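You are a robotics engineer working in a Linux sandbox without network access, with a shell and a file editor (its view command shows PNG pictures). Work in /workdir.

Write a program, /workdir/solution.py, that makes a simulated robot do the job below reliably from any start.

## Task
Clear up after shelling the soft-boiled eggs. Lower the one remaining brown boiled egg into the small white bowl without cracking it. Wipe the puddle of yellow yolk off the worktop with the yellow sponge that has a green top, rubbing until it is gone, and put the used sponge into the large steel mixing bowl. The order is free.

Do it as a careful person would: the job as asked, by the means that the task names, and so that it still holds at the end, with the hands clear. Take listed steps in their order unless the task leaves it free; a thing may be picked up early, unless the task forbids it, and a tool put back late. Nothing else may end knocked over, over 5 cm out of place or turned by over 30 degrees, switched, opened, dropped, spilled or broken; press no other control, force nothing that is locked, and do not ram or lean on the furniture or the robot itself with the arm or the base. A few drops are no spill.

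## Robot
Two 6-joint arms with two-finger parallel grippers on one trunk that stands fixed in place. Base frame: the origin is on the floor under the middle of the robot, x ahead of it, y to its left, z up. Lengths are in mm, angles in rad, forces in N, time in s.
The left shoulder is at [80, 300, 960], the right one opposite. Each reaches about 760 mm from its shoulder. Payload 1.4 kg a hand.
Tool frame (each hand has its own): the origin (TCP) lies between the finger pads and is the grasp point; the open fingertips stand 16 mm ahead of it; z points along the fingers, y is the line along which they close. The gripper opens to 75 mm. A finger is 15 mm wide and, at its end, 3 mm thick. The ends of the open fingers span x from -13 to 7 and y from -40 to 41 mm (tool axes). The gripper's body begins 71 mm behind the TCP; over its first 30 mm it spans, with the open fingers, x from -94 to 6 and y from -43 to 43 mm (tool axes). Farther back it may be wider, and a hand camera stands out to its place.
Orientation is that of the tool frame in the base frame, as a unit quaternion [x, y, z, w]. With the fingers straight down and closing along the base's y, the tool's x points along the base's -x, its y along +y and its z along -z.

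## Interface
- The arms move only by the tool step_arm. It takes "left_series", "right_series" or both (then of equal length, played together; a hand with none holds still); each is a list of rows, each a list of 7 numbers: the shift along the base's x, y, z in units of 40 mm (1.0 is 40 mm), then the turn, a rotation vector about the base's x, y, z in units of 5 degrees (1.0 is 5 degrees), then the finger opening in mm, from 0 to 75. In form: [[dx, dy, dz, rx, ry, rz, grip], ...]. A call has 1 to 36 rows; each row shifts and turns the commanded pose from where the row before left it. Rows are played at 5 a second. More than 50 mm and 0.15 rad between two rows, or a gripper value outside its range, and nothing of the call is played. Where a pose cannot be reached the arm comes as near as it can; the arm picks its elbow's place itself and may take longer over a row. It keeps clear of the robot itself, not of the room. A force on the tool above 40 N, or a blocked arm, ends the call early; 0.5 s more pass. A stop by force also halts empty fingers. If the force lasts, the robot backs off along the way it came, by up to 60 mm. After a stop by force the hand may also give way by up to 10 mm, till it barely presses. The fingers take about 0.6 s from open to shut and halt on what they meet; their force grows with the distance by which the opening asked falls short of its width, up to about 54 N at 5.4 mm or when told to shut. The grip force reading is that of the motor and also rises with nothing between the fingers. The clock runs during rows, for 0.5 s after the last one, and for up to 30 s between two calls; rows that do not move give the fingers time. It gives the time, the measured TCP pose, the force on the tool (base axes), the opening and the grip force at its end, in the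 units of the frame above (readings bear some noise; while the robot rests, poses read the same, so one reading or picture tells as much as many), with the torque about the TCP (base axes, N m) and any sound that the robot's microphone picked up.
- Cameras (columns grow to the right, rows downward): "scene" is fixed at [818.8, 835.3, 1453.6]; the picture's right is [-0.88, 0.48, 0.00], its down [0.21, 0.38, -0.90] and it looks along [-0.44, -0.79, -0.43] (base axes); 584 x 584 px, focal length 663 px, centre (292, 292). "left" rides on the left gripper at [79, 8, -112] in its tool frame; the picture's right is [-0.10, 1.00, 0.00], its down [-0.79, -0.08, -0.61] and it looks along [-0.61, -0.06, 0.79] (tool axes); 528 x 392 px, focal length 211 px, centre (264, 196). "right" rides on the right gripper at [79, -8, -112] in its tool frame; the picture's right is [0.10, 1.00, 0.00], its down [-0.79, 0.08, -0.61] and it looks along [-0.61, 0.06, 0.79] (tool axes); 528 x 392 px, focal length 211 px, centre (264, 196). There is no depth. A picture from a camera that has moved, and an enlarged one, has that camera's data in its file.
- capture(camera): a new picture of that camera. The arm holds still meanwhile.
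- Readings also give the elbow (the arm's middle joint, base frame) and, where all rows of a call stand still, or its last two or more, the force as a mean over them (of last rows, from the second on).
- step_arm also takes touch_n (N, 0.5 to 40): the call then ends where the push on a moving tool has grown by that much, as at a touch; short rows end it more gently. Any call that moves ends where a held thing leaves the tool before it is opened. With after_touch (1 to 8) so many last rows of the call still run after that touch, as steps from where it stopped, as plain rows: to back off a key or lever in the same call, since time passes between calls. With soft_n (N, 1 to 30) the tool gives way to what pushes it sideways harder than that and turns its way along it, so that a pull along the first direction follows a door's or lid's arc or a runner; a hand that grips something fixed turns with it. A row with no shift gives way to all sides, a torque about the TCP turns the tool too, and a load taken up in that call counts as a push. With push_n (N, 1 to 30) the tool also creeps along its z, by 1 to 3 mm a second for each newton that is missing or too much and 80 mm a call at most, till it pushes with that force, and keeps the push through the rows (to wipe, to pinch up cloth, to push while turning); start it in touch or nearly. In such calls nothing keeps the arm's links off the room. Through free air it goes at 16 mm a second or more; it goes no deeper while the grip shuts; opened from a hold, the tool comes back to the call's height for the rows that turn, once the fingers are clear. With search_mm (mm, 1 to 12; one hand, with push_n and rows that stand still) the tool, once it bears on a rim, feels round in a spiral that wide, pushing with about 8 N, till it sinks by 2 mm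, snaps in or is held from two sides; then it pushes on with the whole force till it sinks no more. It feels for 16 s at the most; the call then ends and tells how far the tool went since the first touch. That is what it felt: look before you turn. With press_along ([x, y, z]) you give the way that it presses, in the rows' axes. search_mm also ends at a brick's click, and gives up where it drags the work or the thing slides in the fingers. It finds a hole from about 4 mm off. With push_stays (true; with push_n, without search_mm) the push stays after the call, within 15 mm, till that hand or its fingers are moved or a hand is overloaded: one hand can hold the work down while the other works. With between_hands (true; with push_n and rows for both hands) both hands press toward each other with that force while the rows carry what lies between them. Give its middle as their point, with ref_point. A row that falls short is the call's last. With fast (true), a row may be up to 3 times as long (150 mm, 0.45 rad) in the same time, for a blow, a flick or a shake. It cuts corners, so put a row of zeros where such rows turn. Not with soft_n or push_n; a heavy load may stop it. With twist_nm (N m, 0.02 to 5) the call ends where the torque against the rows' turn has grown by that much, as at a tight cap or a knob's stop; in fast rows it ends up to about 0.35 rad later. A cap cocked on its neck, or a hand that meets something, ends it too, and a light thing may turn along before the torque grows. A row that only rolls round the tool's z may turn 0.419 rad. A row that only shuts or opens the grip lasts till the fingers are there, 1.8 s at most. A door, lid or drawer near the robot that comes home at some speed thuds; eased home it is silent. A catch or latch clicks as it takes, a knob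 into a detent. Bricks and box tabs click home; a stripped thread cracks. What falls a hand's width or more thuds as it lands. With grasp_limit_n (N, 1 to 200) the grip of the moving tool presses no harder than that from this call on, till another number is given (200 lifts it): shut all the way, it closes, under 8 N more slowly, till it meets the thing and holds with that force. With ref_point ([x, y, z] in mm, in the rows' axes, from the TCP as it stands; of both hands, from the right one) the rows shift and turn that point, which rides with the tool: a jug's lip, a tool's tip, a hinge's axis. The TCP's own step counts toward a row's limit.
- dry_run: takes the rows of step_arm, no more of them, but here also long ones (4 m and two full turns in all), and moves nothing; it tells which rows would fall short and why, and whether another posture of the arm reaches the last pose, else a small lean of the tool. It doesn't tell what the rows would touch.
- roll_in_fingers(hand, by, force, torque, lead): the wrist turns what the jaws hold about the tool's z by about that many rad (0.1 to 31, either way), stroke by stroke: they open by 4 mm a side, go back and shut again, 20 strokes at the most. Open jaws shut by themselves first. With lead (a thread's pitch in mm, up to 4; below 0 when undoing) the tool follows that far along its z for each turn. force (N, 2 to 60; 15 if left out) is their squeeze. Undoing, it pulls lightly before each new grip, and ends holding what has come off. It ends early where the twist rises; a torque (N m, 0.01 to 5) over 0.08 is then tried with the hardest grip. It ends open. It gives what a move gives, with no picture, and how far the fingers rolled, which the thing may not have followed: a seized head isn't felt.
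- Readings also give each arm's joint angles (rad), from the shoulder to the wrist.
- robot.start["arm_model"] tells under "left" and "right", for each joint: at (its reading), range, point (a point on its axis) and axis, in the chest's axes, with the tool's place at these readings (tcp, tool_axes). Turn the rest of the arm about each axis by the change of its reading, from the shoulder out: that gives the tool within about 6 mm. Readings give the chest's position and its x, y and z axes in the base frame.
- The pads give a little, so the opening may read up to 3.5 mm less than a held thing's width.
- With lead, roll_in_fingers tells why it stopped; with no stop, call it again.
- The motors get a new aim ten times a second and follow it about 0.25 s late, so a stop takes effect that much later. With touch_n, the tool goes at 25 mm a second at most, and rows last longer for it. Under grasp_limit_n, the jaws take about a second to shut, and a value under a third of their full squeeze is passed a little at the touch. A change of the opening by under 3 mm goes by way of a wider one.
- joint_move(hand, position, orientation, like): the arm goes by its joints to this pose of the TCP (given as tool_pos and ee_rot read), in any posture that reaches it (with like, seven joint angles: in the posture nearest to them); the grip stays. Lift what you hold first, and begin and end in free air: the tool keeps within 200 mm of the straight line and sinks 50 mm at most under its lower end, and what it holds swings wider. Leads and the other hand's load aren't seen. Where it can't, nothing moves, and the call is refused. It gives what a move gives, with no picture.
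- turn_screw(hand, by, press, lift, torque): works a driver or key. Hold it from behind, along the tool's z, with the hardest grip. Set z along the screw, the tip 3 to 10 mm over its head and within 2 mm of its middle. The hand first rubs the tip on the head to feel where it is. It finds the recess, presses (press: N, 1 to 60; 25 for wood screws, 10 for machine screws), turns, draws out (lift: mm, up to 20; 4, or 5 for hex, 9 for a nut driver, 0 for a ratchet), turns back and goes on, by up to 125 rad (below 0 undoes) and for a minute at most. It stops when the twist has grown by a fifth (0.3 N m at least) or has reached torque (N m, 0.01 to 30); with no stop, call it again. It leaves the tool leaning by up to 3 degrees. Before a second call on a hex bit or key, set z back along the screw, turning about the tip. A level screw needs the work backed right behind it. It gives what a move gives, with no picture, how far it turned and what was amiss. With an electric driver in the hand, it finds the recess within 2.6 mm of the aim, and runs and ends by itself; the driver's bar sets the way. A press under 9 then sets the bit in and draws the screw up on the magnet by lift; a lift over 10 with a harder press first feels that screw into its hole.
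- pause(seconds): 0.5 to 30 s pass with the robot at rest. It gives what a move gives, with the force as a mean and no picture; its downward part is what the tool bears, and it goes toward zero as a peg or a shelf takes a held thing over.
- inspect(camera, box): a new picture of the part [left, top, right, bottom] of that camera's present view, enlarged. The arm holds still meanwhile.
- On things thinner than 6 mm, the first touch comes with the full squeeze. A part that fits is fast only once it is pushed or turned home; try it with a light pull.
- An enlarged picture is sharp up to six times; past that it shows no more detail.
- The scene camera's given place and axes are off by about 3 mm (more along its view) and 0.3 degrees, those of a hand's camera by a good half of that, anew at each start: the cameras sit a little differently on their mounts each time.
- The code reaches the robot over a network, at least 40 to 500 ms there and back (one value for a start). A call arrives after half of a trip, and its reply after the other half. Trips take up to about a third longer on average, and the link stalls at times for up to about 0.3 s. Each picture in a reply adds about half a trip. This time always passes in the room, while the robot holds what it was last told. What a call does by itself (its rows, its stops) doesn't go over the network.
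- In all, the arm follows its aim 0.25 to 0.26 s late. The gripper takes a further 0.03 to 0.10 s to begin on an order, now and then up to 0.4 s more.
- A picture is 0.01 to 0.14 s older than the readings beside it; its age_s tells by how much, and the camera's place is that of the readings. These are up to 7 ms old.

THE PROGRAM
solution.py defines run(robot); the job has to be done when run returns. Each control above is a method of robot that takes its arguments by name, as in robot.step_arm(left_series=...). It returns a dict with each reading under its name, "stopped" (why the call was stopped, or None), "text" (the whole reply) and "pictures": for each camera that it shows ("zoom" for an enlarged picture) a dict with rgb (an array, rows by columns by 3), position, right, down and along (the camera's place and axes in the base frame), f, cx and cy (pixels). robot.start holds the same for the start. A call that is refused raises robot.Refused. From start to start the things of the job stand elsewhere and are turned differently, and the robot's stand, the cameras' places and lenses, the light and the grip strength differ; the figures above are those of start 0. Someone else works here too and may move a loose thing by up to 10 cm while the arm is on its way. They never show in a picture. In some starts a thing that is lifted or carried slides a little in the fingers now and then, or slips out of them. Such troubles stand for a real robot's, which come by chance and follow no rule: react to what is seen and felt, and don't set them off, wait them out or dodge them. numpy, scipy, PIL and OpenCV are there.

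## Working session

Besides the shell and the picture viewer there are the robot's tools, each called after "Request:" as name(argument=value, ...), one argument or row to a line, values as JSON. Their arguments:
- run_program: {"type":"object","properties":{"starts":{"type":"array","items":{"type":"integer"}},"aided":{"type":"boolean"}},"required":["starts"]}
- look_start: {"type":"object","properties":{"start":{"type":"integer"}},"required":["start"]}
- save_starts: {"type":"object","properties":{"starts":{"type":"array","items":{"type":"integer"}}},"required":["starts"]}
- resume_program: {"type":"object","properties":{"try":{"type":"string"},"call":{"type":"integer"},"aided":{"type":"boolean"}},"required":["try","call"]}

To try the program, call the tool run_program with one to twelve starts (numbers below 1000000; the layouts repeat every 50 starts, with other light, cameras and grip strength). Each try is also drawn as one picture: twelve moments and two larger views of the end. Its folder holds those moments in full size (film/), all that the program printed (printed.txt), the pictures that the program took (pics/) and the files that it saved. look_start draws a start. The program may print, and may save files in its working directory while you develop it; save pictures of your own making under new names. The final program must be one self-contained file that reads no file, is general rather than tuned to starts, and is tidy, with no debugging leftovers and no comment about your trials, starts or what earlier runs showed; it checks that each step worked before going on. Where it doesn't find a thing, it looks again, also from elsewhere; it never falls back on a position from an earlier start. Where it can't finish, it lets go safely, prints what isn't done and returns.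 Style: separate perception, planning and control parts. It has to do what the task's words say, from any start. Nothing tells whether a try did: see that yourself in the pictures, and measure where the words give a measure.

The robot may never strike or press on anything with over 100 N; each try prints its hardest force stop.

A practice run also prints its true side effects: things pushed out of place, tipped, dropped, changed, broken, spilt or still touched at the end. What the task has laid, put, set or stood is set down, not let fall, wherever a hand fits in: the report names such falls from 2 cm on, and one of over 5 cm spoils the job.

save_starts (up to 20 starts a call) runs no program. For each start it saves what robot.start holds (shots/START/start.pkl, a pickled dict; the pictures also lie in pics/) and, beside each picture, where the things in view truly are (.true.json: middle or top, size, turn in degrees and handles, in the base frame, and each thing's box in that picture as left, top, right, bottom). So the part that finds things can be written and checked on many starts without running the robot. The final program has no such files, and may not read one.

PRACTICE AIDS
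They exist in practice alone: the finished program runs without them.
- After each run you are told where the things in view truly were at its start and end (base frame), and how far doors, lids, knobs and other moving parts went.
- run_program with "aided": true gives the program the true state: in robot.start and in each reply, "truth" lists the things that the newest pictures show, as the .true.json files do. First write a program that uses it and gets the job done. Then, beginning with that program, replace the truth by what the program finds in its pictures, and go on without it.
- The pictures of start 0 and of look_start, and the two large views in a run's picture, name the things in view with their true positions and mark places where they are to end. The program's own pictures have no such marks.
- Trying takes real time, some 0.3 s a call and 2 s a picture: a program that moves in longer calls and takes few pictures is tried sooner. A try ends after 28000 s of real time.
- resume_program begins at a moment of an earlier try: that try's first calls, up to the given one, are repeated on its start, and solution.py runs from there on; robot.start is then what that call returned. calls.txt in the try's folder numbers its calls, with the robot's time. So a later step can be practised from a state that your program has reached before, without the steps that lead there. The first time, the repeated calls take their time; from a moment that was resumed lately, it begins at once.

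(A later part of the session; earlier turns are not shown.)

```bash
cd /workdir && ls && ls runs runs/006_start1 && cat runs/006_start1/log.txt | head -150
```

```text
__pycache__
build.sh
dev
mont.py
mp.py
pics
runs
shots
solution.py
src
start0
tab.py
tmp
runs:
003_start1
004_start1
005_start10
006_start1

runs/006_start1:
calls.txt
film
film.png
log.txt
pics
printed.txt
solution.py
view00.pkl
view01.pkl
view02.pkl
view03.pkl
view04.pkl
view05.pkl
view06.pkl
view07.pkl
view08.pkl
view09.pkl
view10.pkl
view11.pkl
view12.pkl
view13.pkl
view14.pkl
view15.pkl
view16.pkl
view17.pkl
white bowl 0.52 0.37
  see white bowl scene [615.9 379.1 900. ] err [ 6.9 -2.9]
steel bowl 0.43 0.26
  see steel bowl scene [ 572.1 -375.7  900. ] err [12.1 -3.7]
egg misfit 1.06
sponge misfit 0.86
3 l shift<run 3 [328.3 298.7 884.3] h-3 t2 lag [-1 -1  1] F6 w75.0 0.0 | [560 187 920] y-70  tool [-238  -99  -29] 
6 l travel<park 7 [ 278.3  355.3 1059.2] h14 t15 lag [-1  3  4] F5 w75.0 0.0 | [560 187 920] y-70  tool [-188 -233  194] 
7 r shift<run 2 [ 275.3 -300.1  883.5] h1 t1 lag [0 0 1] F4 w75.0 0.0 | [ 608 -102  916] y3 932.0 tool [-337  191  -34] 
9 r travel<park 6 [ 277.2 -357.6 1058.9] h-14 t15 lag [ 0 -1  4] F6 w75.0 0.1 | [ 608 -102  916] y3 932.0 tool [-212  330  203] 
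white bowl 0.51 0.37
steel bowl 0.44 0.27
egg misfit 1.07
  see egg locate [567.2 187.2 922.4] 123 err [7.2 0.2 2.4] 13
egg grasp 32.00 26.00 2.32
15 l travel<hover 12 [ 524.1  176.7 1042. ] h19 t28 lag [ 1  0 -4] F3 w75.0 0.1 | [560 187 920] y-70  tool [ 24   2 125] 
  view 0 hover offsets [ 0.4 -1.1  1.4  3.3]
egg misfit 0.35
  see egg stage 0 [558.2 185.7 921.1] 110 err [-1.8 -1.3  1.1] 0
egg grasp 32.00 26.00 0.82
17 l reach<hover 5 [540.8 177.9 972. ] h19 t26 lag [ 1  2 -1] F6 w75.0 0.0 | [560 187 920] y-70  tool [ 4  2 56] 
  view 1 hover offsets [ 0.6 -1.1  1.3  3.4]
egg misfit 0.38
  see egg stage 1 [559.3 187.6 919.4] 110 err [-0.7  0.6 -0.6] 0
egg grasp 32.00 26.00 0.71
19 l reach<descend_round 2 [545.3 183.4 964.7] h19 t26 lag [ 2  1 -4] F9 w75.0 0.1 | [560 187 920] y-70  tool [ 6 -1 47] 
21 l reach<descend_round 5 [557.1 185.8 927.3] h19 t27 lag [ 1  2 -8] F3 w75.0 0.0 | [560 187 920] y-70  tool [0 0 8] 
22 l shift<settle 1 [557.6 187.  923.2] h19 t27 lag [ 0  1 -9] F2 w75.0 0.0 | [560 187 920] y-70  tool [-1 -1  4] 
  view 2 pick_up offsets [ 0.6 -1.1  1.3  3.4]
egg misfit 0.30
  see egg between [561.8 187.4 916.8] 118 err [ 1.8  0.4 -3.2] 8
egg in tool [-0.8 -1.   7.5]
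26 l wait<close<pick_up 2 [556.9 187.2 919.3] h19 t26 lag [ 1  1 -5] F2 w56.6 6.3 | [559 188 920] y-70  tool [-2  0  0] 
27 l wait<close<pick_up 2 [557.  187.2 919.3] h19 t26 lag [ 1  1 -5] F3 w56.6 7.2 | [559 188 920] y-70  tool [-2  0  0] 
29 l pick_up<attempt 5 [543.6 186.  945.2] h19 t24 lag [ 2 -2 13] F9 w56.6 7.0 | [546 189 946] y-115  tool [-3  2  1] 
32 l travel<sight_bowl 9 [ 540.5  369.6 1040.2] h8 t32 lag [ 1 -1  5] F13 w56.8 7.2 | [ 544  371 1043] y-20  tool [-5  1  0] 
  view 3 sight_bowl offsets [ 0.8 -1.1  1.4  3.7]
white bowl 0.44 0.23
  see white bowl hand [608.5 381.6 897.9] err [-0.5 -0.4]
set down 0.00 36.00 spare 0.00 ahead 24.00 middle 926.74 925.10 gap 14.38 cost 3.13
36 l reach<set_down 5 [ 606.7  378.7 1007.8] h8 t35 lag [1 2 6] F4 w56.8 7.5 | [ 609  381 1008] y-12  tool [-2  2  1] 
  view 4 set_down offsets [ 0.7 -1.1  1.4  3.6]
white bowl 0.34 0.28
  see white bowl over [610.1 381.7 897.9] err [ 1.1 -0.3]
38 l reach<set_down 4 [617.6 383.5 980.4] h9 t36 lag [ 2  1 -2] F5 w56.8 6.5 | [621 385 983] y-11  tool [-4  1  0] 
40 l reach<set_down 5 [623.7 383.6 937.7] h8 t35 lag [3 1 2] F6 w56.8 6.9 | [627 387 940] y-11  tool [-4  3  0] 
42 l reach<set_down 3 [627.8 385.1 932.2] h9 t36 lag [ 2  0 -6] F4 w56.8 7.1 | [631 387 935] y-10  tool [-4  1  0] 
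43 l wait<open<set_down 2 [627.9 384.6 932.3] h8 t36 lag [ 2  1 -6] F2 w65.8 0.1 | [  6245  -4922 -60002] y-9  tool [31754 -6300 52199] {'heard': 'crash'}
45 l set_down<attempt 7 [ 608.8  381.5 1012.8] h8 t36 lag [-2  0  4] F6 w65.8 0.1 | [  6245  -4922 -60002] y-9  tool [31784 -6299 52276] 
47 l travel<lies_in 3 [ 564.3  373.6 1073.6] h8 t40 lag [0 1 6] F12 w65.8 0.0 | [  6245  -4922 -60002] y-9  tool [35656 -6322 49792] 
  view 5 lies_in offsets [ 1.  -1.1  1.4  4. ]
share in white bowl 0.11
50 l travel<park 8 [ 283.3  357.1 1064.5] h15 t15 lag [-6  1 -2] F5 w65.8 0.0 | [  6245  -4922 -60002] y-9  tool [11881 -6464 60080] 
white bowl 0.54 0.37
steel bowl 0.44 0.27
sponge misfit 0.84
  see sponge locate [ 617.6 -102.9  918.1] 3 err [ 9.6 -0.9  2.1] 1
56 r travel<look_round 13 [ 468.4  -35.1 1094.3] h33 t39 lag [ 1  2 -1] F10 w75.0 0.1 | [ 608 -102  916] y3 932.0 tool [  49 -132  190] 
  view 6 look_round offsets [-0.4  0.7 -1.  -1.1]
sponge misfit 0.66
yolk [561.7  27.4 900. ] [550.5  33.1 900. ]
58 r travel<sight_sponge 5 [ 563.6 -121.3 1029.1] h20 t37 lag [ 2  0 -1] F11 w75.0 0.1 | [ 608 -102  916] y3 932.0 tool [ 29   4 120] 
  view 7 sight_sponge offsets [-0.4  0.8 -1.  -1.1]
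sponge misfit 0.35
  see sponge sight [ 603.7 -102.   923.1] 2 err [-4.3 -0.   7.1] -1
sponge grasp cost 0.00
61 r travel<hover 4 [ 562.  -106.1 1004.9] h2 t43 lag [-1  3  5] F10 w75.0 0.2 | [ 608 -102  916] y3 932.0 tool [27  2 96] 
  view 8 hover offsets [-0.3  0.8 -1.  -1. ]
sponge misfit 0.29
  see sponge stage 0 [599.7 -98.2 924.7] 3 err [-8.3  3.8  8.7] 0
63 r reach<hover 3 [573.  -99.6 989.5] h3 t45 lag [ 0  3 -8] F4 w75.0 0.0 | [ 608 -102  916] y3 932.0 tool [27 -5 77] 
  view 9 hover offsets [-0.3  0.8 -1.  -1. ]
sponge misfit 0.31
  see sponge stage 1 [599.1 -97.9 923.4] 3 err [-8.9  4.1  7.4] 0
65 r reach<descend_round 3 [577.1 -97.9 968.1] h3 t45 lag [ 1  2 -8] F2 w75.0 0.2 | [ 608 -102  916] y3 932.0 tool [15 -6 59] 
67 r reach<descend_round 5 [591.3 -97.1 927.2] h3 t44 lag [ 5  1 -1] F6 w75.0 0.1 | [ 608 -102  916] y3 932.0 tool [-4 -6 19] 
68 r shift<settle 1 [597.6 -97.1 933.4] h3 t44 lag [ 2  0 -4] F4 w75.0 0.1 | [ 608 -102  916] y3 932.0 tool [ 5 -5 20] 
  view 10 pick_up offsets [-0.3  0.8 -1.  -1. ]
72 r wait<close<pick_up 2 [600.3 -96.4 935.4] h3 t45 lag [-1 -1 -6] F4 w42.5 5.6 | [610 -97 917] y2 934.0 tool [ 6 -1 20] 
73 r wait<close<pick_up 2 [600.4 -96.3 935.5] h3 t45 lag [-1 -1 -6] F4 w39.5 6.1 | [610 -97 917] y2 934.0 tool [ 6 -1 20] 
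74 r wait<close<pick_up 2 [600.5 -96.3 935.6] h3 t45 lag [-1 -1 -6] F4 w39.5 6.2 | [610 -97 917] y2 934.0 tool [ 6 -1 20] 
  view 11 pick_up offsets [-0.3  0.8 -1.  -1. ]
76 r pick_up<attempt 5 [ 578.2 -100.1  966.9] h3 t44 lag [-2  2  7] F7 w39.4 6.0 | [ 589 -103  946] y2 965.0 tool [ 7 -3 22] 
79 r travel<inspect_worktop 7 [ 504.9   -0.2 1080.5] h33 t45 lag [ 0  2 -2] F2 w39.4 5.3 | [ 515    2 1059] y33 1078.0 tool [ 9 -4 22] 
  view 12 inspect_worktop offsets [-0.4  0.8 -1.  -1.1]
smears 2630 seen 0.64 [-32.  -34.    7.4] [25.  33.   7.4]
81 r travel<rub 5 [549.2  31.5 987.9] h34 t46 lag [ 1  2 -4] F2 w39.4 5.5 | [558  35 966] y34 985.0 tool [ 9 -2 22] 
83 r reach<rub 4 [551.8  34.8 954.8] h34 t46 lag [-1  1 -7] F3 w39.4 5.6 | [562  37 934] y33 953.0 tool [ 8 -4 21] 
85 r rub<wipe 6 [554.2  36.9 933.8] h34 t48 lag [ -6  -3 -16] F4 w39.6 6.2 | [564  39 916] y33 933.0 tool [ 7 -4 19] 
88 r wait<rub<wipe 10 [554.4  36.4 933.9] h34 t48 lag [ -6  -2 -16] F5 w39.6 6.4 | [564  39 916] y33 933.0 tool [ 7 -3 19] 
96 r rub<wipe 48 [578.1  23.6 934.4] h35 t48 lag [-25   8 -16] F10 w39.5 5.8 | [586  28 917] y34 934.0 tool [ 7 -1 18] 
99 r rub<wipe 48 [554.8  34.7 934.5] h35 t48 lag [ -2  -3 -16] F13 w39.5 6.0 | [564  37 917] y34 934.0 tool [ 7 -4 18] 
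101 r rub<wipe 4 [548.3  33.  966.8] h35 t45 lag [0 1 1] F2 w39.4 5.7 | [558  35 945] y34 964.0 tool [ 9 -4 22] 
103 r travel<inspect_worktop 6 [ 507.     1.8 1065.9] h34 t44 lag [-2  0 12] F9 w39.4 5.7 | [ 516    5 1044] y34 1063.0 tool [ 9 -3 22] 
  view 13 inspect_worktop offsets [-0.4  0.9 -1.  -1.1]
smears 111 seen 0.60 [-49.  -29.    7.4] [63.  25.   7.4]
106 r travel<rub 5 [554.8  29.8 982.3] h34 t45 lag [4 3 1] F5 w39.4 5.0 | [563  34 961] y33 980.0 tool [ 9 -1 22] 
107 r reach<rub 4 [562.1  35.1 959.9] h34 t46 lag [ 1  2 -7] F7 w39.4 5.7 | [571  40 939] y33 958.0 tool [ 8 -1 22] 
109 r shift<settle 2 [559.3  34.2 945.6] h34 t45 lag [1 1 1] F6 w39.4 5.6 | [568  38 924] y34 943.0 tool [ 9 -2 22] 
110 r shift<settle 1 [559.1  34.  945.7] h34 t45 lag [1 1 6] F8 w39.4 5.6 | [568  38 924] y33 943.0 tool [ 9 -2 22] 
112 r rub<wipe 5 [562.1  35.8 936.4] h34 t47 lag [-3 -2 -5] F8 w39.5 6.6 | [571  39 917] y33 934.0 tool [ 8 -3 20] 
114 r wait<rub<wipe 10 [562.   35.7 936.2] h34 t47 lag [-2 -2 -5] F6 w39.5 6.0 | [571  39 917] y33 934.0 tool [ 8 -3 20] 
123 r rub<wipe 48 [587.1  18.3 937.9] h34 t47 lag [-23  13  -7] F12 w39.4 5.8 | [596  22 918] y34 936.0 tool [ 8 -2 21] 
126 r rub<wipe 48 [565.4  27.5 938.5] h35 t46 lag [-1  4 -7] F9 w39.4 5.6 | [576  29 918] y34 937.0 tool [ 8 -5 21] 
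127 r rub<wipe 4 [560.   32.  981.6] h35 t46 lag [0 2 0] F13 w39.4 5.3 | [570  34 961] y34 979.0 tool [ 8 -4 21] 
129 r travel<inspect_worktop 5 [ 506.2    2.4 1064.7] h35 t44 lag [-1  0 13] F6 w39.4 5.0 | [ 516    5 1043] y34 1062.0 tool [ 8 -3 22] 
  view 14 inspect_worktop offsets [-0.4  0.9 -1.  -1.1]
smears 0 seen 0.59
134 r travel<sight_bowl 16 [ 499.  -363.3 1076. ] h-8 t27 lag [-1 -1  1] F1 w39.4 5.5 | [ 504 -364 1055] y-11 1082.0 tool [ 5  0 21] 
  view 15 sight_bowl offsets [-0.4  0.9 -1.1 -1.1]
steel bowl 0.43 0.16
  see steel bowl hand [ 561.1 -372.3  900.8] err [ 1.1 -0.3]
set down 0.00 30.00 spare 0.00 ahead -18.00 middle 929.19 922.45 gap 15.15 cost 2.20
137 r reach<set_down 3 [ 533.7 -368.6 1067.7] h-8 t30 lag [ 1 -1  0] F14 w39.4 5.8 | [ 540 -369 1047] y-11 1072.0 tool [ 5  0 21] 
  view 16 set_down offsets [-0.4  1.  -1.1 -1.1]
steel bowl 0.32 0.14
  see steel bowl over [ 560.9 -372.2  899.9] err [ 0.9 -0.2]
140 r reach<set_down 7 [ 546.  -369.4  979. ] h-8 t29 lag [-2 -2  6] F6 w39.4 5.5 | [ 552 -371  958] y-11 983.0 tool [ 5 -1 21] 
142 r reach<set_down 3 [ 546.3 -370.6  953.6] h-8 t29 lag [-2 -1  7] F7 w39.4 5.7 | [ 552 -371  932] y-11 957.0 tool [ 5  0 22] 
143 r reach<set_down 4 [ 548.5 -370.8  941. ] h-8 t30 lag [-2 -1  3] F5 w39.5 5.7 | [ 556 -371  923] y-11 944.0 tool [ 2  1 19] 
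146 r wait<open<set_down 2 [ 548.6 -370.3  941. ] h-8 t30 lag [-3 -1  3] F1 w72.5 0.0 | [ 556 -371  924] y-9 944.0 tool [ 2  0 18] 
148 r set_down<attempt 10 [ 535.4 -368.5 1074.5] h-8 t30 lag [0 0 0] F13 w72.5 0.0 | [ 556 -371  924] y-9 944.0 tool [ 58   1 140] 
150 r travel<lies_in 2 [ 518.4 -365.1 1107.6] h-8 t37 lag [-2 -1  4] F9 w72.5 0.1 | [ 556 -371  924] y-9 944.0 tool [ 79  -1 170] 
  view 17 lies_in offsets [-0.4  1.  -1.  -1.1]
share in steel bowl 0.17
153 r travel<park 7 [ 281.8 -357.3 1060.7] h-15 t15 lag [-4 -1  2] F5 w72.5 0.0 | [ 556 -371  924] y-9 944.0 tool [-223   57  202] 
RESULT True True True
```

```bash
cd /workdir && cat build.sh && wc -l src/* && cat src/0_head.py src/1_perc.py
```

```text
#!/bin/bash
cd /workdir
if [ "$1" = final ]; then cat src/[0-3]*.py | grep -v '#DEV' > solution.py; else cat src/[0-9]*.py > solution.py; fi
python3 -m py_compile solution.py && wc -l solution.py
   99 src/0_head.py
  320 src/1_perc.py
  336 src/2_plan.py
  468 src/3_ctl.py
   56 src/9_dev.py
 1279 total
"""Clear up after shelling the eggs.

The left hand lowers the egg into the white bowl. The right hand wipes up the yolk
with the sponge and sets the sponge down in the steel bowl.

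Lengths are in mm and in the base frame. A pose is a pair of the TCP's place and a
matrix whose columns are the tool's axes.
"""
import itertools
import math
from dataclasses import dataclass

import cv2
import numpy as np
from scipy.ndimage import map_coordinates
from scipy.optimize import least_squares
from scipy.spatial.transform import Rotation

# ======================================================================================
# The things of the job, and geometry
# ======================================================================================

WORKTOP = 900.0
WORK_AREA = np.array([[270.0, -640.0], [860.0, 640.0]])
EGG_HALF = np.array([28.5, 21.7, 21.7])
SPONGE_HALF = np.array([45.0, 30.0, 16.0])
SCOURER = 8.0  # thickness of the sponge's green layer


@dataclass(frozen=True)
class BowlShape:
    """A bowl: its wall as (radius, height) from the middle to the rim, and its lip's width."""
    name: str
    wall: tuple
    lip: float

    @property
    def radius(self):
        return self.wall[-1][0]

    @property
    def height(self):
        return self.wall[-1][1]


WHITE_BOWL = BowlShape("white bowl", ((0, 6), (28, 6), (46, 16), (61, 32), (71, 51), (75, 67)), 4.0)
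STEEL_BOWL = BowlShape("steel bowl", ((0, 1), (45, 1), (68, 19), (87, 43), (99, 72), (103, 97), (110, 99)), 7.0)


@dataclass
class Thing:
    """Where a thing lies: its middle, and its axes (length, width, height) as columns."""
    centre: np.ndarray
    axes: np.ndarray

    @property
    def yaw(self):
        return math.degrees(math.atan2(self.axes[1, 0], self.axes[0, 0]))


X, Y, UP = np.eye(3)


def unit(v):
    return v / np.maximum(np.linalg.norm(v, axis=-1, keepdims=True), 1e-9)


def rotation(vector):
    return Rotation.from_rotvec(vector).as_matrix()


def rotation_vector(matrix):
    return Rotation.from_matrix(matrix).as_rotvec()


def about(axis, radians):
    return rotation(np.multiply.outer(radians, axis))


def yawed(degrees):
    return about(UP, np.radians(degrees))


def wrap(angle, period):
    return (angle + period / 2) % period - period / 2


def flat_distance(a, b):
    return np.linalg.norm((np.asarray(a) - b)[..., :2], axis=-1)


def grid(*values):
    return np.array(list(itertools.product(*values)), float)


def in_work_area(point):
    return np.all((point[..., :2] > WORK_AREA[0]) & (point[..., :2] < WORK_AREA[1]), axis=-1)


# ======================================================================================
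# Perception
# ======================================================================================

class View:
    """A picture with its camera's geometry and two colour measures that ignore brightness."""

    def __init__(self, picture):
        self.rgb = np.ascontiguousarray(picture["rgb"], dtype=np.uint8)
        self.origin = np.array(picture["position"], float)
        self.axes = np.array([picture[key] for key in ("right", "down", "along")], float)
        self.focal = float(picture["f"])
        self.middle = np.array([picture["cx"], picture["cy"]]) - 0.5
        self.size = np.array(self.rgb.shape[1::-1])
        smooth = cv2.GaussianBlur(self.rgb.astype(np.float32) / 255, (0, 0), 0.7)
        self.value = smooth.max(axis=2)
        scale = np.maximum(self.value, 0.15)
        self.redness = (smooth[..., 0] - smooth[..., 1]) / scale
        self.yellowness = (smooth[..., 1] - smooth[..., 2]) / scale

    def turn(self, matrix, pivot):
        self.origin = pivot + matrix @ (self.origin - pivot)
        self.axes = self.axes @ matrix.T

    def project(self, points):
        local = (points - self.origin) @ self.axes.T
        return local[..., :2] / np.maximum(local[..., 2:], 1.0) * self.focal + self.middle

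    def rays(self, pixels):
        return unit((pixels - self.middle) / self.focal @ self.axes[:2] + self.axes[2])

    def on_level(self, pixels, height):
        rays = self.rays(pixels)
        return self.origin + rays * (height - self.origin[2]) / np.minimum(rays[..., 2:], -1e-3)

    def shows(self, pixels, border=0):
        return np.all((pixels >= border) & (pixels <= self.size - 1 - border), axis=-1)


def egg_colour(view):
    return ((view.redness > 0.21) & (view.yellowness > 0.06) & (view.yellowness < 0.42)
            & (view.redness + view.yellowness > 0.42))


def yolk_colour(view):
    return (view.redness > 0.13) & (view.yellowness > 0.44) & (view.redness + view.yellowness > 0.66)


def green_colour(view):
    return (view.redness < -0.1) & (view.yellowness > 0.02)


def blobs(mask, least, opening=3):
    """The connected patches of a mask, the largest first, each as a mask."""
    mask = mask.astype(np.uint8)
    if opening:
        mask = cv2.morphologyEx(mask, cv2.MORPH_OPEN, disc(opening))
    count, labels, stats, _ = cv2.connectedComponentsWithStats(mask)
    order = sorted(range(1, count), key=lambda i: -stats[i, cv2.CC_STAT_AREA])
    return [labels == i for i in order[:40] if stats[i, cv2.CC_STAT_AREA] >= least]


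def disc(size):
    return cv2.getStructuringElement(cv2.MORPH_ELLIPSE, (size, size))


def grown(mask, pixels):
    return cv2.dilate(mask.astype(np.uint8), disc(2 * pixels + 1)) > 0


def pixels_of(mask):
    return np.argwhere(mask)[:, ::-1].astype(float)


# ---- Convex things, by their outline

BEARINGS = about(UP, np.linspace(0, 2 * math.pi, 48, endpoint=False))[:, :2, 0]


def outline(pixels):
    """How far a set of pixels extends along each bearing."""
    return (pixels @ BEARINGS.T).max(axis=0)


def egg_surface():
    along, around = grid(np.linspace(0, math.pi, 21), np.linspace(0, 2 * math.pi, 28, endpoint=False)).T
    girth = np.sin(along) * (1 - 0.1 * np.cos(along))
    return np.column_stack([np.cos(along), girth * np.cos(around), girth * np.sin(around)]) * EGG_HALF


def sponge_surface(low, high, corner=6.0, edge=1.5):
    """The rounded corners of the sponge's slice between two heights."""
    points = []
    for sx, sy, angle in grid((-1, 1), (-1, 1), np.linspace(0, math.pi / 2, 5)):
        for z, radius in ((low, corner - edge), (low + edge, corner), (high - edge, corner), (high, corner - edge)):
            points.append([sx * (SPONGE_HALF[0] - corner + radius * math.cos(angle)),
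                           sy * (SPONGE_HALF[1] - corner + radius * math.sin(angle)), z])
    return np.array(points)


EGG_SURFACE = egg_surface()
SPONGE_SURFACE = sponge_surface(-SPONGE_HALF[2], SPONGE_HALF[2])
SCOURER_SURFACE = sponge_surface(SPONGE_HALF[2] - SCOURER, SPONGE_HALF[2])


def fit_outline(view, parts, height, rest=np.eye(3), yaws=(0, 45, 90, 135), lean=1.0):
    """Fit a body that rests with its middle at about this height to (mask, surface) pairs.

    Gives the thing and the misfit in mm. Where the picture's border cuts an outline,
    that stretch is left out. `lean` is how many degrees the body may easily lean.
    """
    seen = []
    for mask, surface in parts:
        pixels = pixels_of(mask)
        whole = view.shows(pixels[(pixels @ BEARINGS.T).argmax(axis=0)], 2)
        seen.append((outline(pixels) + 0.3, whole, surface @ rest.T))
    if seen[0][1].mean() < 0.5:
        return None, math.inf
    pixels = pixels_of(parts[0][0])
    ray = view.rays(pixels.mean(axis=0))
    spread = np.linalg.norm(view.rays(pixels) - ray, axis=1).max()
    middle = seen[0][2].mean(axis=0)
    distance = 0.85 * np.linalg.norm(seen[0][2] - middle, axis=1).max() / spread
    start = view.origin + ray * distance - middle
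    mm_per_pixel = distance * (ray @ view.axes[2]) ** 1.5 / view.focal
    noise = 1.2 + 0.8 / mm_per_pixel

    def axes(v):
        return rotation(np.radians([v[4], v[5], 0.0])) @ yawed(v[3])

    def gaps(v):
        turned = axes(v).T
        return np.concatenate([(outline(view.project(surface @ turned + v[:3])) - extent)[whole]
                               for extent, whole, surface in seen])

    def residuals(v):
        ratio = gaps(v) / noise
        return np.concatenate([ratio / (1 + ratio ** 2) ** 0.25, [(v[2] - height) / 3.0], v[4:] / lean])

    best = min((least_squares(residuals, [*start, yaw, 0.0, 0.0], max_nfev=30, ftol=1e-3) for yaw in yaws),
               key=lambda fit: fit.cost).x
    misfit = np.abs(gaps(best)).mean() * mm_per_pixel + max(abs(best[2] - height) - 10, 0) / 8
    return Thing(best[:3], axes(best) @ rest), misfit


def may_lie_on_worktop(view, mask, height, reach):
    """Whether a patch fits a thing at this height that extends over (least, most) from its middle."""
    pixels = pixels_of(mask)
    ray = view.rays(pixels.mean(axis=0))
    spread = np.linalg.norm(view.rays(pixels) - ray, axis=1).max()
    places = view.origin + np.outer(np.linspace(*reach, 40) / spread, ray)
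    return np.any(in_work_area(places) & (np.abs(places[:, 2] - height) < 22))


def egg_patches(view):
    yolk = grown(yolk_colour(view), 1)
    tint = view.redness + 0.5 * view.yellowness  # strong on the shaded side
    glow = tint * view.value  # strong on the lit side
    for rough in blobs(egg_colour(view) & ~yolk, 50, opening=5):
        near = grown(rough, 2 + int(0.1 * math.sqrt(rough.sum())))
        around = grown(near, 3) & ~near
        shaded, lit = (measure > 0.5 * (np.percentile(measure[rough], 60) + max(np.median(measure[around]), floor))
                       for measure, floor in ((tint, 0.2), (glow, 0.1)))
        yield from blobs(near & (shaded | lit) & ~yolk, 50, opening=5)[:1]


def find_egg(view, level=WORKTOP, tolerance=4.5):
    height = level + EGG_HALF[2] - 1
    fits = [fit_outline(view, [(mask, EGG_SURFACE)], height, yaws=(20, 110, 200, 290), lean=0.3)
            for mask in egg_patches(view) if may_lie_on_worktop(view, mask, height, (18, 33))]
    egg, misfit = min(fits, key=lambda fit: fit[1], default=(None, math.inf))
    note('egg misfit', misfit)  #DEV
    return egg if misfit < tolerance else None


def find_sponge(view, level=WORKTOP, tolerance=4.5):
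    height = level + SPONGE_HALF[2]
    fits = [fit_outline(view, [(mask, SCOURER_SURFACE)], height, lean=1.5)
            for mask in blobs(green_colour(view), 80) if may_lie_on_worktop(view, mask, height + 12, (28, 66))]
    sponge, misfit = min(fits, key=lambda fit: fit[1], default=(None, math.inf))
    note('sponge misfit', misfit)  #DEV
    return sponge if misfit < tolerance else None


# ---- Yolk, by its colour

def covered_by(view, thing, surface, margin):
    """The part of the picture that a thing covers, when enlarged by the margin."""
    points = (surface + margin * np.sign(surface)) @ thing.axes.T + thing.centre
    mask = np.zeros(view.value.shape, np.uint8)
    if np.all((points - view.origin) @ view.axes[2] > 10):
        cv2.fillConvexPoly(mask, cv2.convexHull(view.project(points).astype(np.int32)), 1)
    return mask > 0


def find_puddle(view, level=WORKTOP, sponge=None):
    """The middle of the largest patch of wet yolk on the worktop."""
    mask = yolk_colour(view) & (view.value > 0.5)
    if sponge is not None:
        mask &= ~covered_by(view, sponge, SPONGE_SURFACE, 6)
    for patch in blobs(mask, 25):
        points = view.on_level(pixels_of(patch), level + 2)
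        middle, radius = cv2.minEnclosingCircle(points[:, :2].astype(np.float32))
        if np.all(in_work_area(points)) and 9 < radius < 70:
            return np.array([*middle, level])
    return None


def find_smears(view, around, radius, sponge):
    """The spots near a place on the worktop that bear yolk, one for each square mm, and the share seen."""
    steps = np.arange(-radius, radius + 1.0)
    spots = around + grid(steps, steps, [0]).reshape(len(steps), len(steps), 3)
    pixels = view.project(spots)

    def from_above(image):
        return map_coordinates(image.astype(np.float32), [pixels[..., 1], pixels[..., 0]], order=1)

    inside = flat_distance(spots, around) <= radius
    seen = inside & view.shows(pixels) & (from_above(covered_by(view, sponge, SPONGE_SURFACE, 8)) == 0)
    if not seen.any():
        return spots[seen], 0.0
    red, yellow = (image - np.median(image[seen]) for image in map(from_above, (view.redness, view.yellowness)))
    stained = seen & (red > 0.07) & (yellow > 0.06) & (red + yellow > 0.19)
    stained = cv2.morphologyEx(stained.astype(np.uint8), cv2.MORPH_OPEN, np.ones((2, 2))) > 0
    return spots[stained], seen.sum() / inside.sum()


# ---- Bowls, by the edges of their rim and wall

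class Edges:
    """Tells how well the edges of a picture run along given curves."""

    def __init__(self, view, blur):
        self.view = view
        grey = np.log(view.rgb.astype(np.float32).mean(axis=2) + 25)
        grey = cv2.GaussianBlur(grey, (0, 0), 0.8)
        dv, du = np.gradient(grey)
        strength = du ** 2 + dv ** 2
        weight = 1 / (strength + 0.035 * np.sqrt(strength) + 1e-5)
        self.fields = [cv2.GaussianBlur(field * weight, (0, 0), blur) for field in (du ** 2 - dv ** 2, 2 * du * dv)]

    def along(self, points, tangents):
        """From 1 on a sharp edge along the curve, over 0 on a blank, to -1 on one across it."""
        pixels = self.view.project(points)
        u, v = np.moveaxis(unit(self.view.project(points + tangents) - pixels), -1, 0)
        cos, sin = (map_coordinates(field, [pixels[..., 1], pixels[..., 0]], order=1) for field in self.fields)
        return cos * (v ** 2 - u ** 2) - sin * 2 * u * v


def bowl_score(edges, shape, feet, count):
    """How well the picture shows this bowl standing at each of these places."""
    ring = about(UP, np.linspace(0, 2 * math.pi, count, endpoint=False))
    top = feet[:, None] + UP * shape.height
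    outer, inner = (edges.along(top + ring[:, :, 0] * radius, ring[:, :, 1]).mean(axis=1)
                    for radius in (shape.radius, shape.radius - shape.lip))
    radii, heights = np.array(shape.wall[1:]).T
    z = np.linspace(0.25, 0.85, 7) * shape.height
    r = np.interp(z, heights, radii)
    slope = np.gradient(r, z)
    to_camera = edges.view.origin - feet
    cosine = (r - slope * (z - to_camera[:, 2:])) / np.linalg.norm(to_camera[:, :2], axis=1, keepdims=True)
    flanks = 0.0
    for side in (-1, 1):
        angle = np.arctan2(to_camera[:, 1:2], to_camera[:, :1]) + side * np.arccos(np.clip(cosine, -1, 1))
        points = feet[:, None] + np.stack([r * np.cos(angle), r * np.sin(angle), z + 0 * angle], axis=-1)
        flanks += (edges.along(points, unit(np.gradient(points, axis=1))) * (cosine < 1)).mean(axis=1)
    return 0.5 * outer + 0.25 * inner + 0.125 * flanks


def find_bowl(view, shape, level=WORKTOP, near=None, slack=0.0, least=0.25):
    """The middle of the bowl's foot. `slack` is how far its height may differ from the level."""
    low, high = WORK_AREA if near is None else (near[:2] - 140, near[:2] + 140)
    feet = grid(np.arange(low[0], high[0], 6), np.arange(low[1], high[1], 6), [level])
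    feet = feet[view.shows(view.project(feet + UP * shape.height), -20)]
    if not len(feet):
        return None
    rough = bowl_score(Edges(view, 2.2), shape, feet, 36)
    edges, found = Edges(view, 0.7), []
    for _ in range(5):
        foot = feet[rough.argmax()]
        rough[flat_distance(feet, foot) < 20] = -1
        for step in (3.0, 1.5, 0.6):
            steps = np.arange(-4, 5) * step
            tries = foot + grid(steps, steps, steps if slack else [0])
            tries = tries[np.abs(tries[:, 2] - level) <= slack]
            scores = bowl_score(edges, shape, tries, 90)
            foot = tries[scores.argmax()]
        found.append((scores.max(), foot))
    score, foot = max(found, key=lambda entry: entry[0])
    note(shape.name, score, max([s for s, f in found if flat_distance(f, foot) > 25], default=0))  #DEV
    return foot if score > least else None


def share_in_bowl(view, mask, shape, foot):
    """How much of a bowl's mouth a colour mask fills."""
    rim = foot + UP * shape.height + yawed(np.arange(0, 360, 10))[:, :, 0] * (shape.radius - shape.lip)
    mouth = np.zeros(mask.shape, np.uint8)
    cv2.fillConvexPoly(mouth, cv2.convexHull(view.project(rim).clip(-9000, 9000).astype(np.int32)), 1)
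    return (mask & (mouth > 0)).sum() / max(mouth.sum(), 1)


# ---- The room's straight edges, which show how a hand's camera is truly turned

GRIPPER_IN_PICTURE = np.array([(0.39, 0.38), (0.62, 0.38), (0.85, 0.64), (0.85, 0.74), (0.69, 1.0),
                               (0.31, 1.0), (0.15, 0.74), (0.15, 0.64)], np.float32)


def straight_edges(view):
    """For each straight edge in a hand's picture, the normal of its plane of sight and a weight."""
    grey = cv2.createCLAHE(3.0, (4, 4)).apply(cv2.cvtColor(view.rgb, cv2.COLOR_RGB2GRAY))
    lines = cv2.createLineSegmentDetector().detect(grey)[0]
    ends = np.zeros((0, 2, 2)) if lines is None else lines.reshape(-1, 2, 2).astype(float)
    length = np.linalg.norm(ends[:, 0] - ends[:, 1], axis=1)
    clear = np.array([cv2.pointPolygonTest(GRIPPER_IN_PICTURE, tuple(middle), False) < 0
                      for middle in ends.mean(axis=1) / view.size], bool)
    keep = clear & (length > 14)
    rays = view.rays(ends[keep])
    return unit(np.cross(rays[:, 0], rays[:, 1])), np.minimum(length[keep], 60) / 30
```

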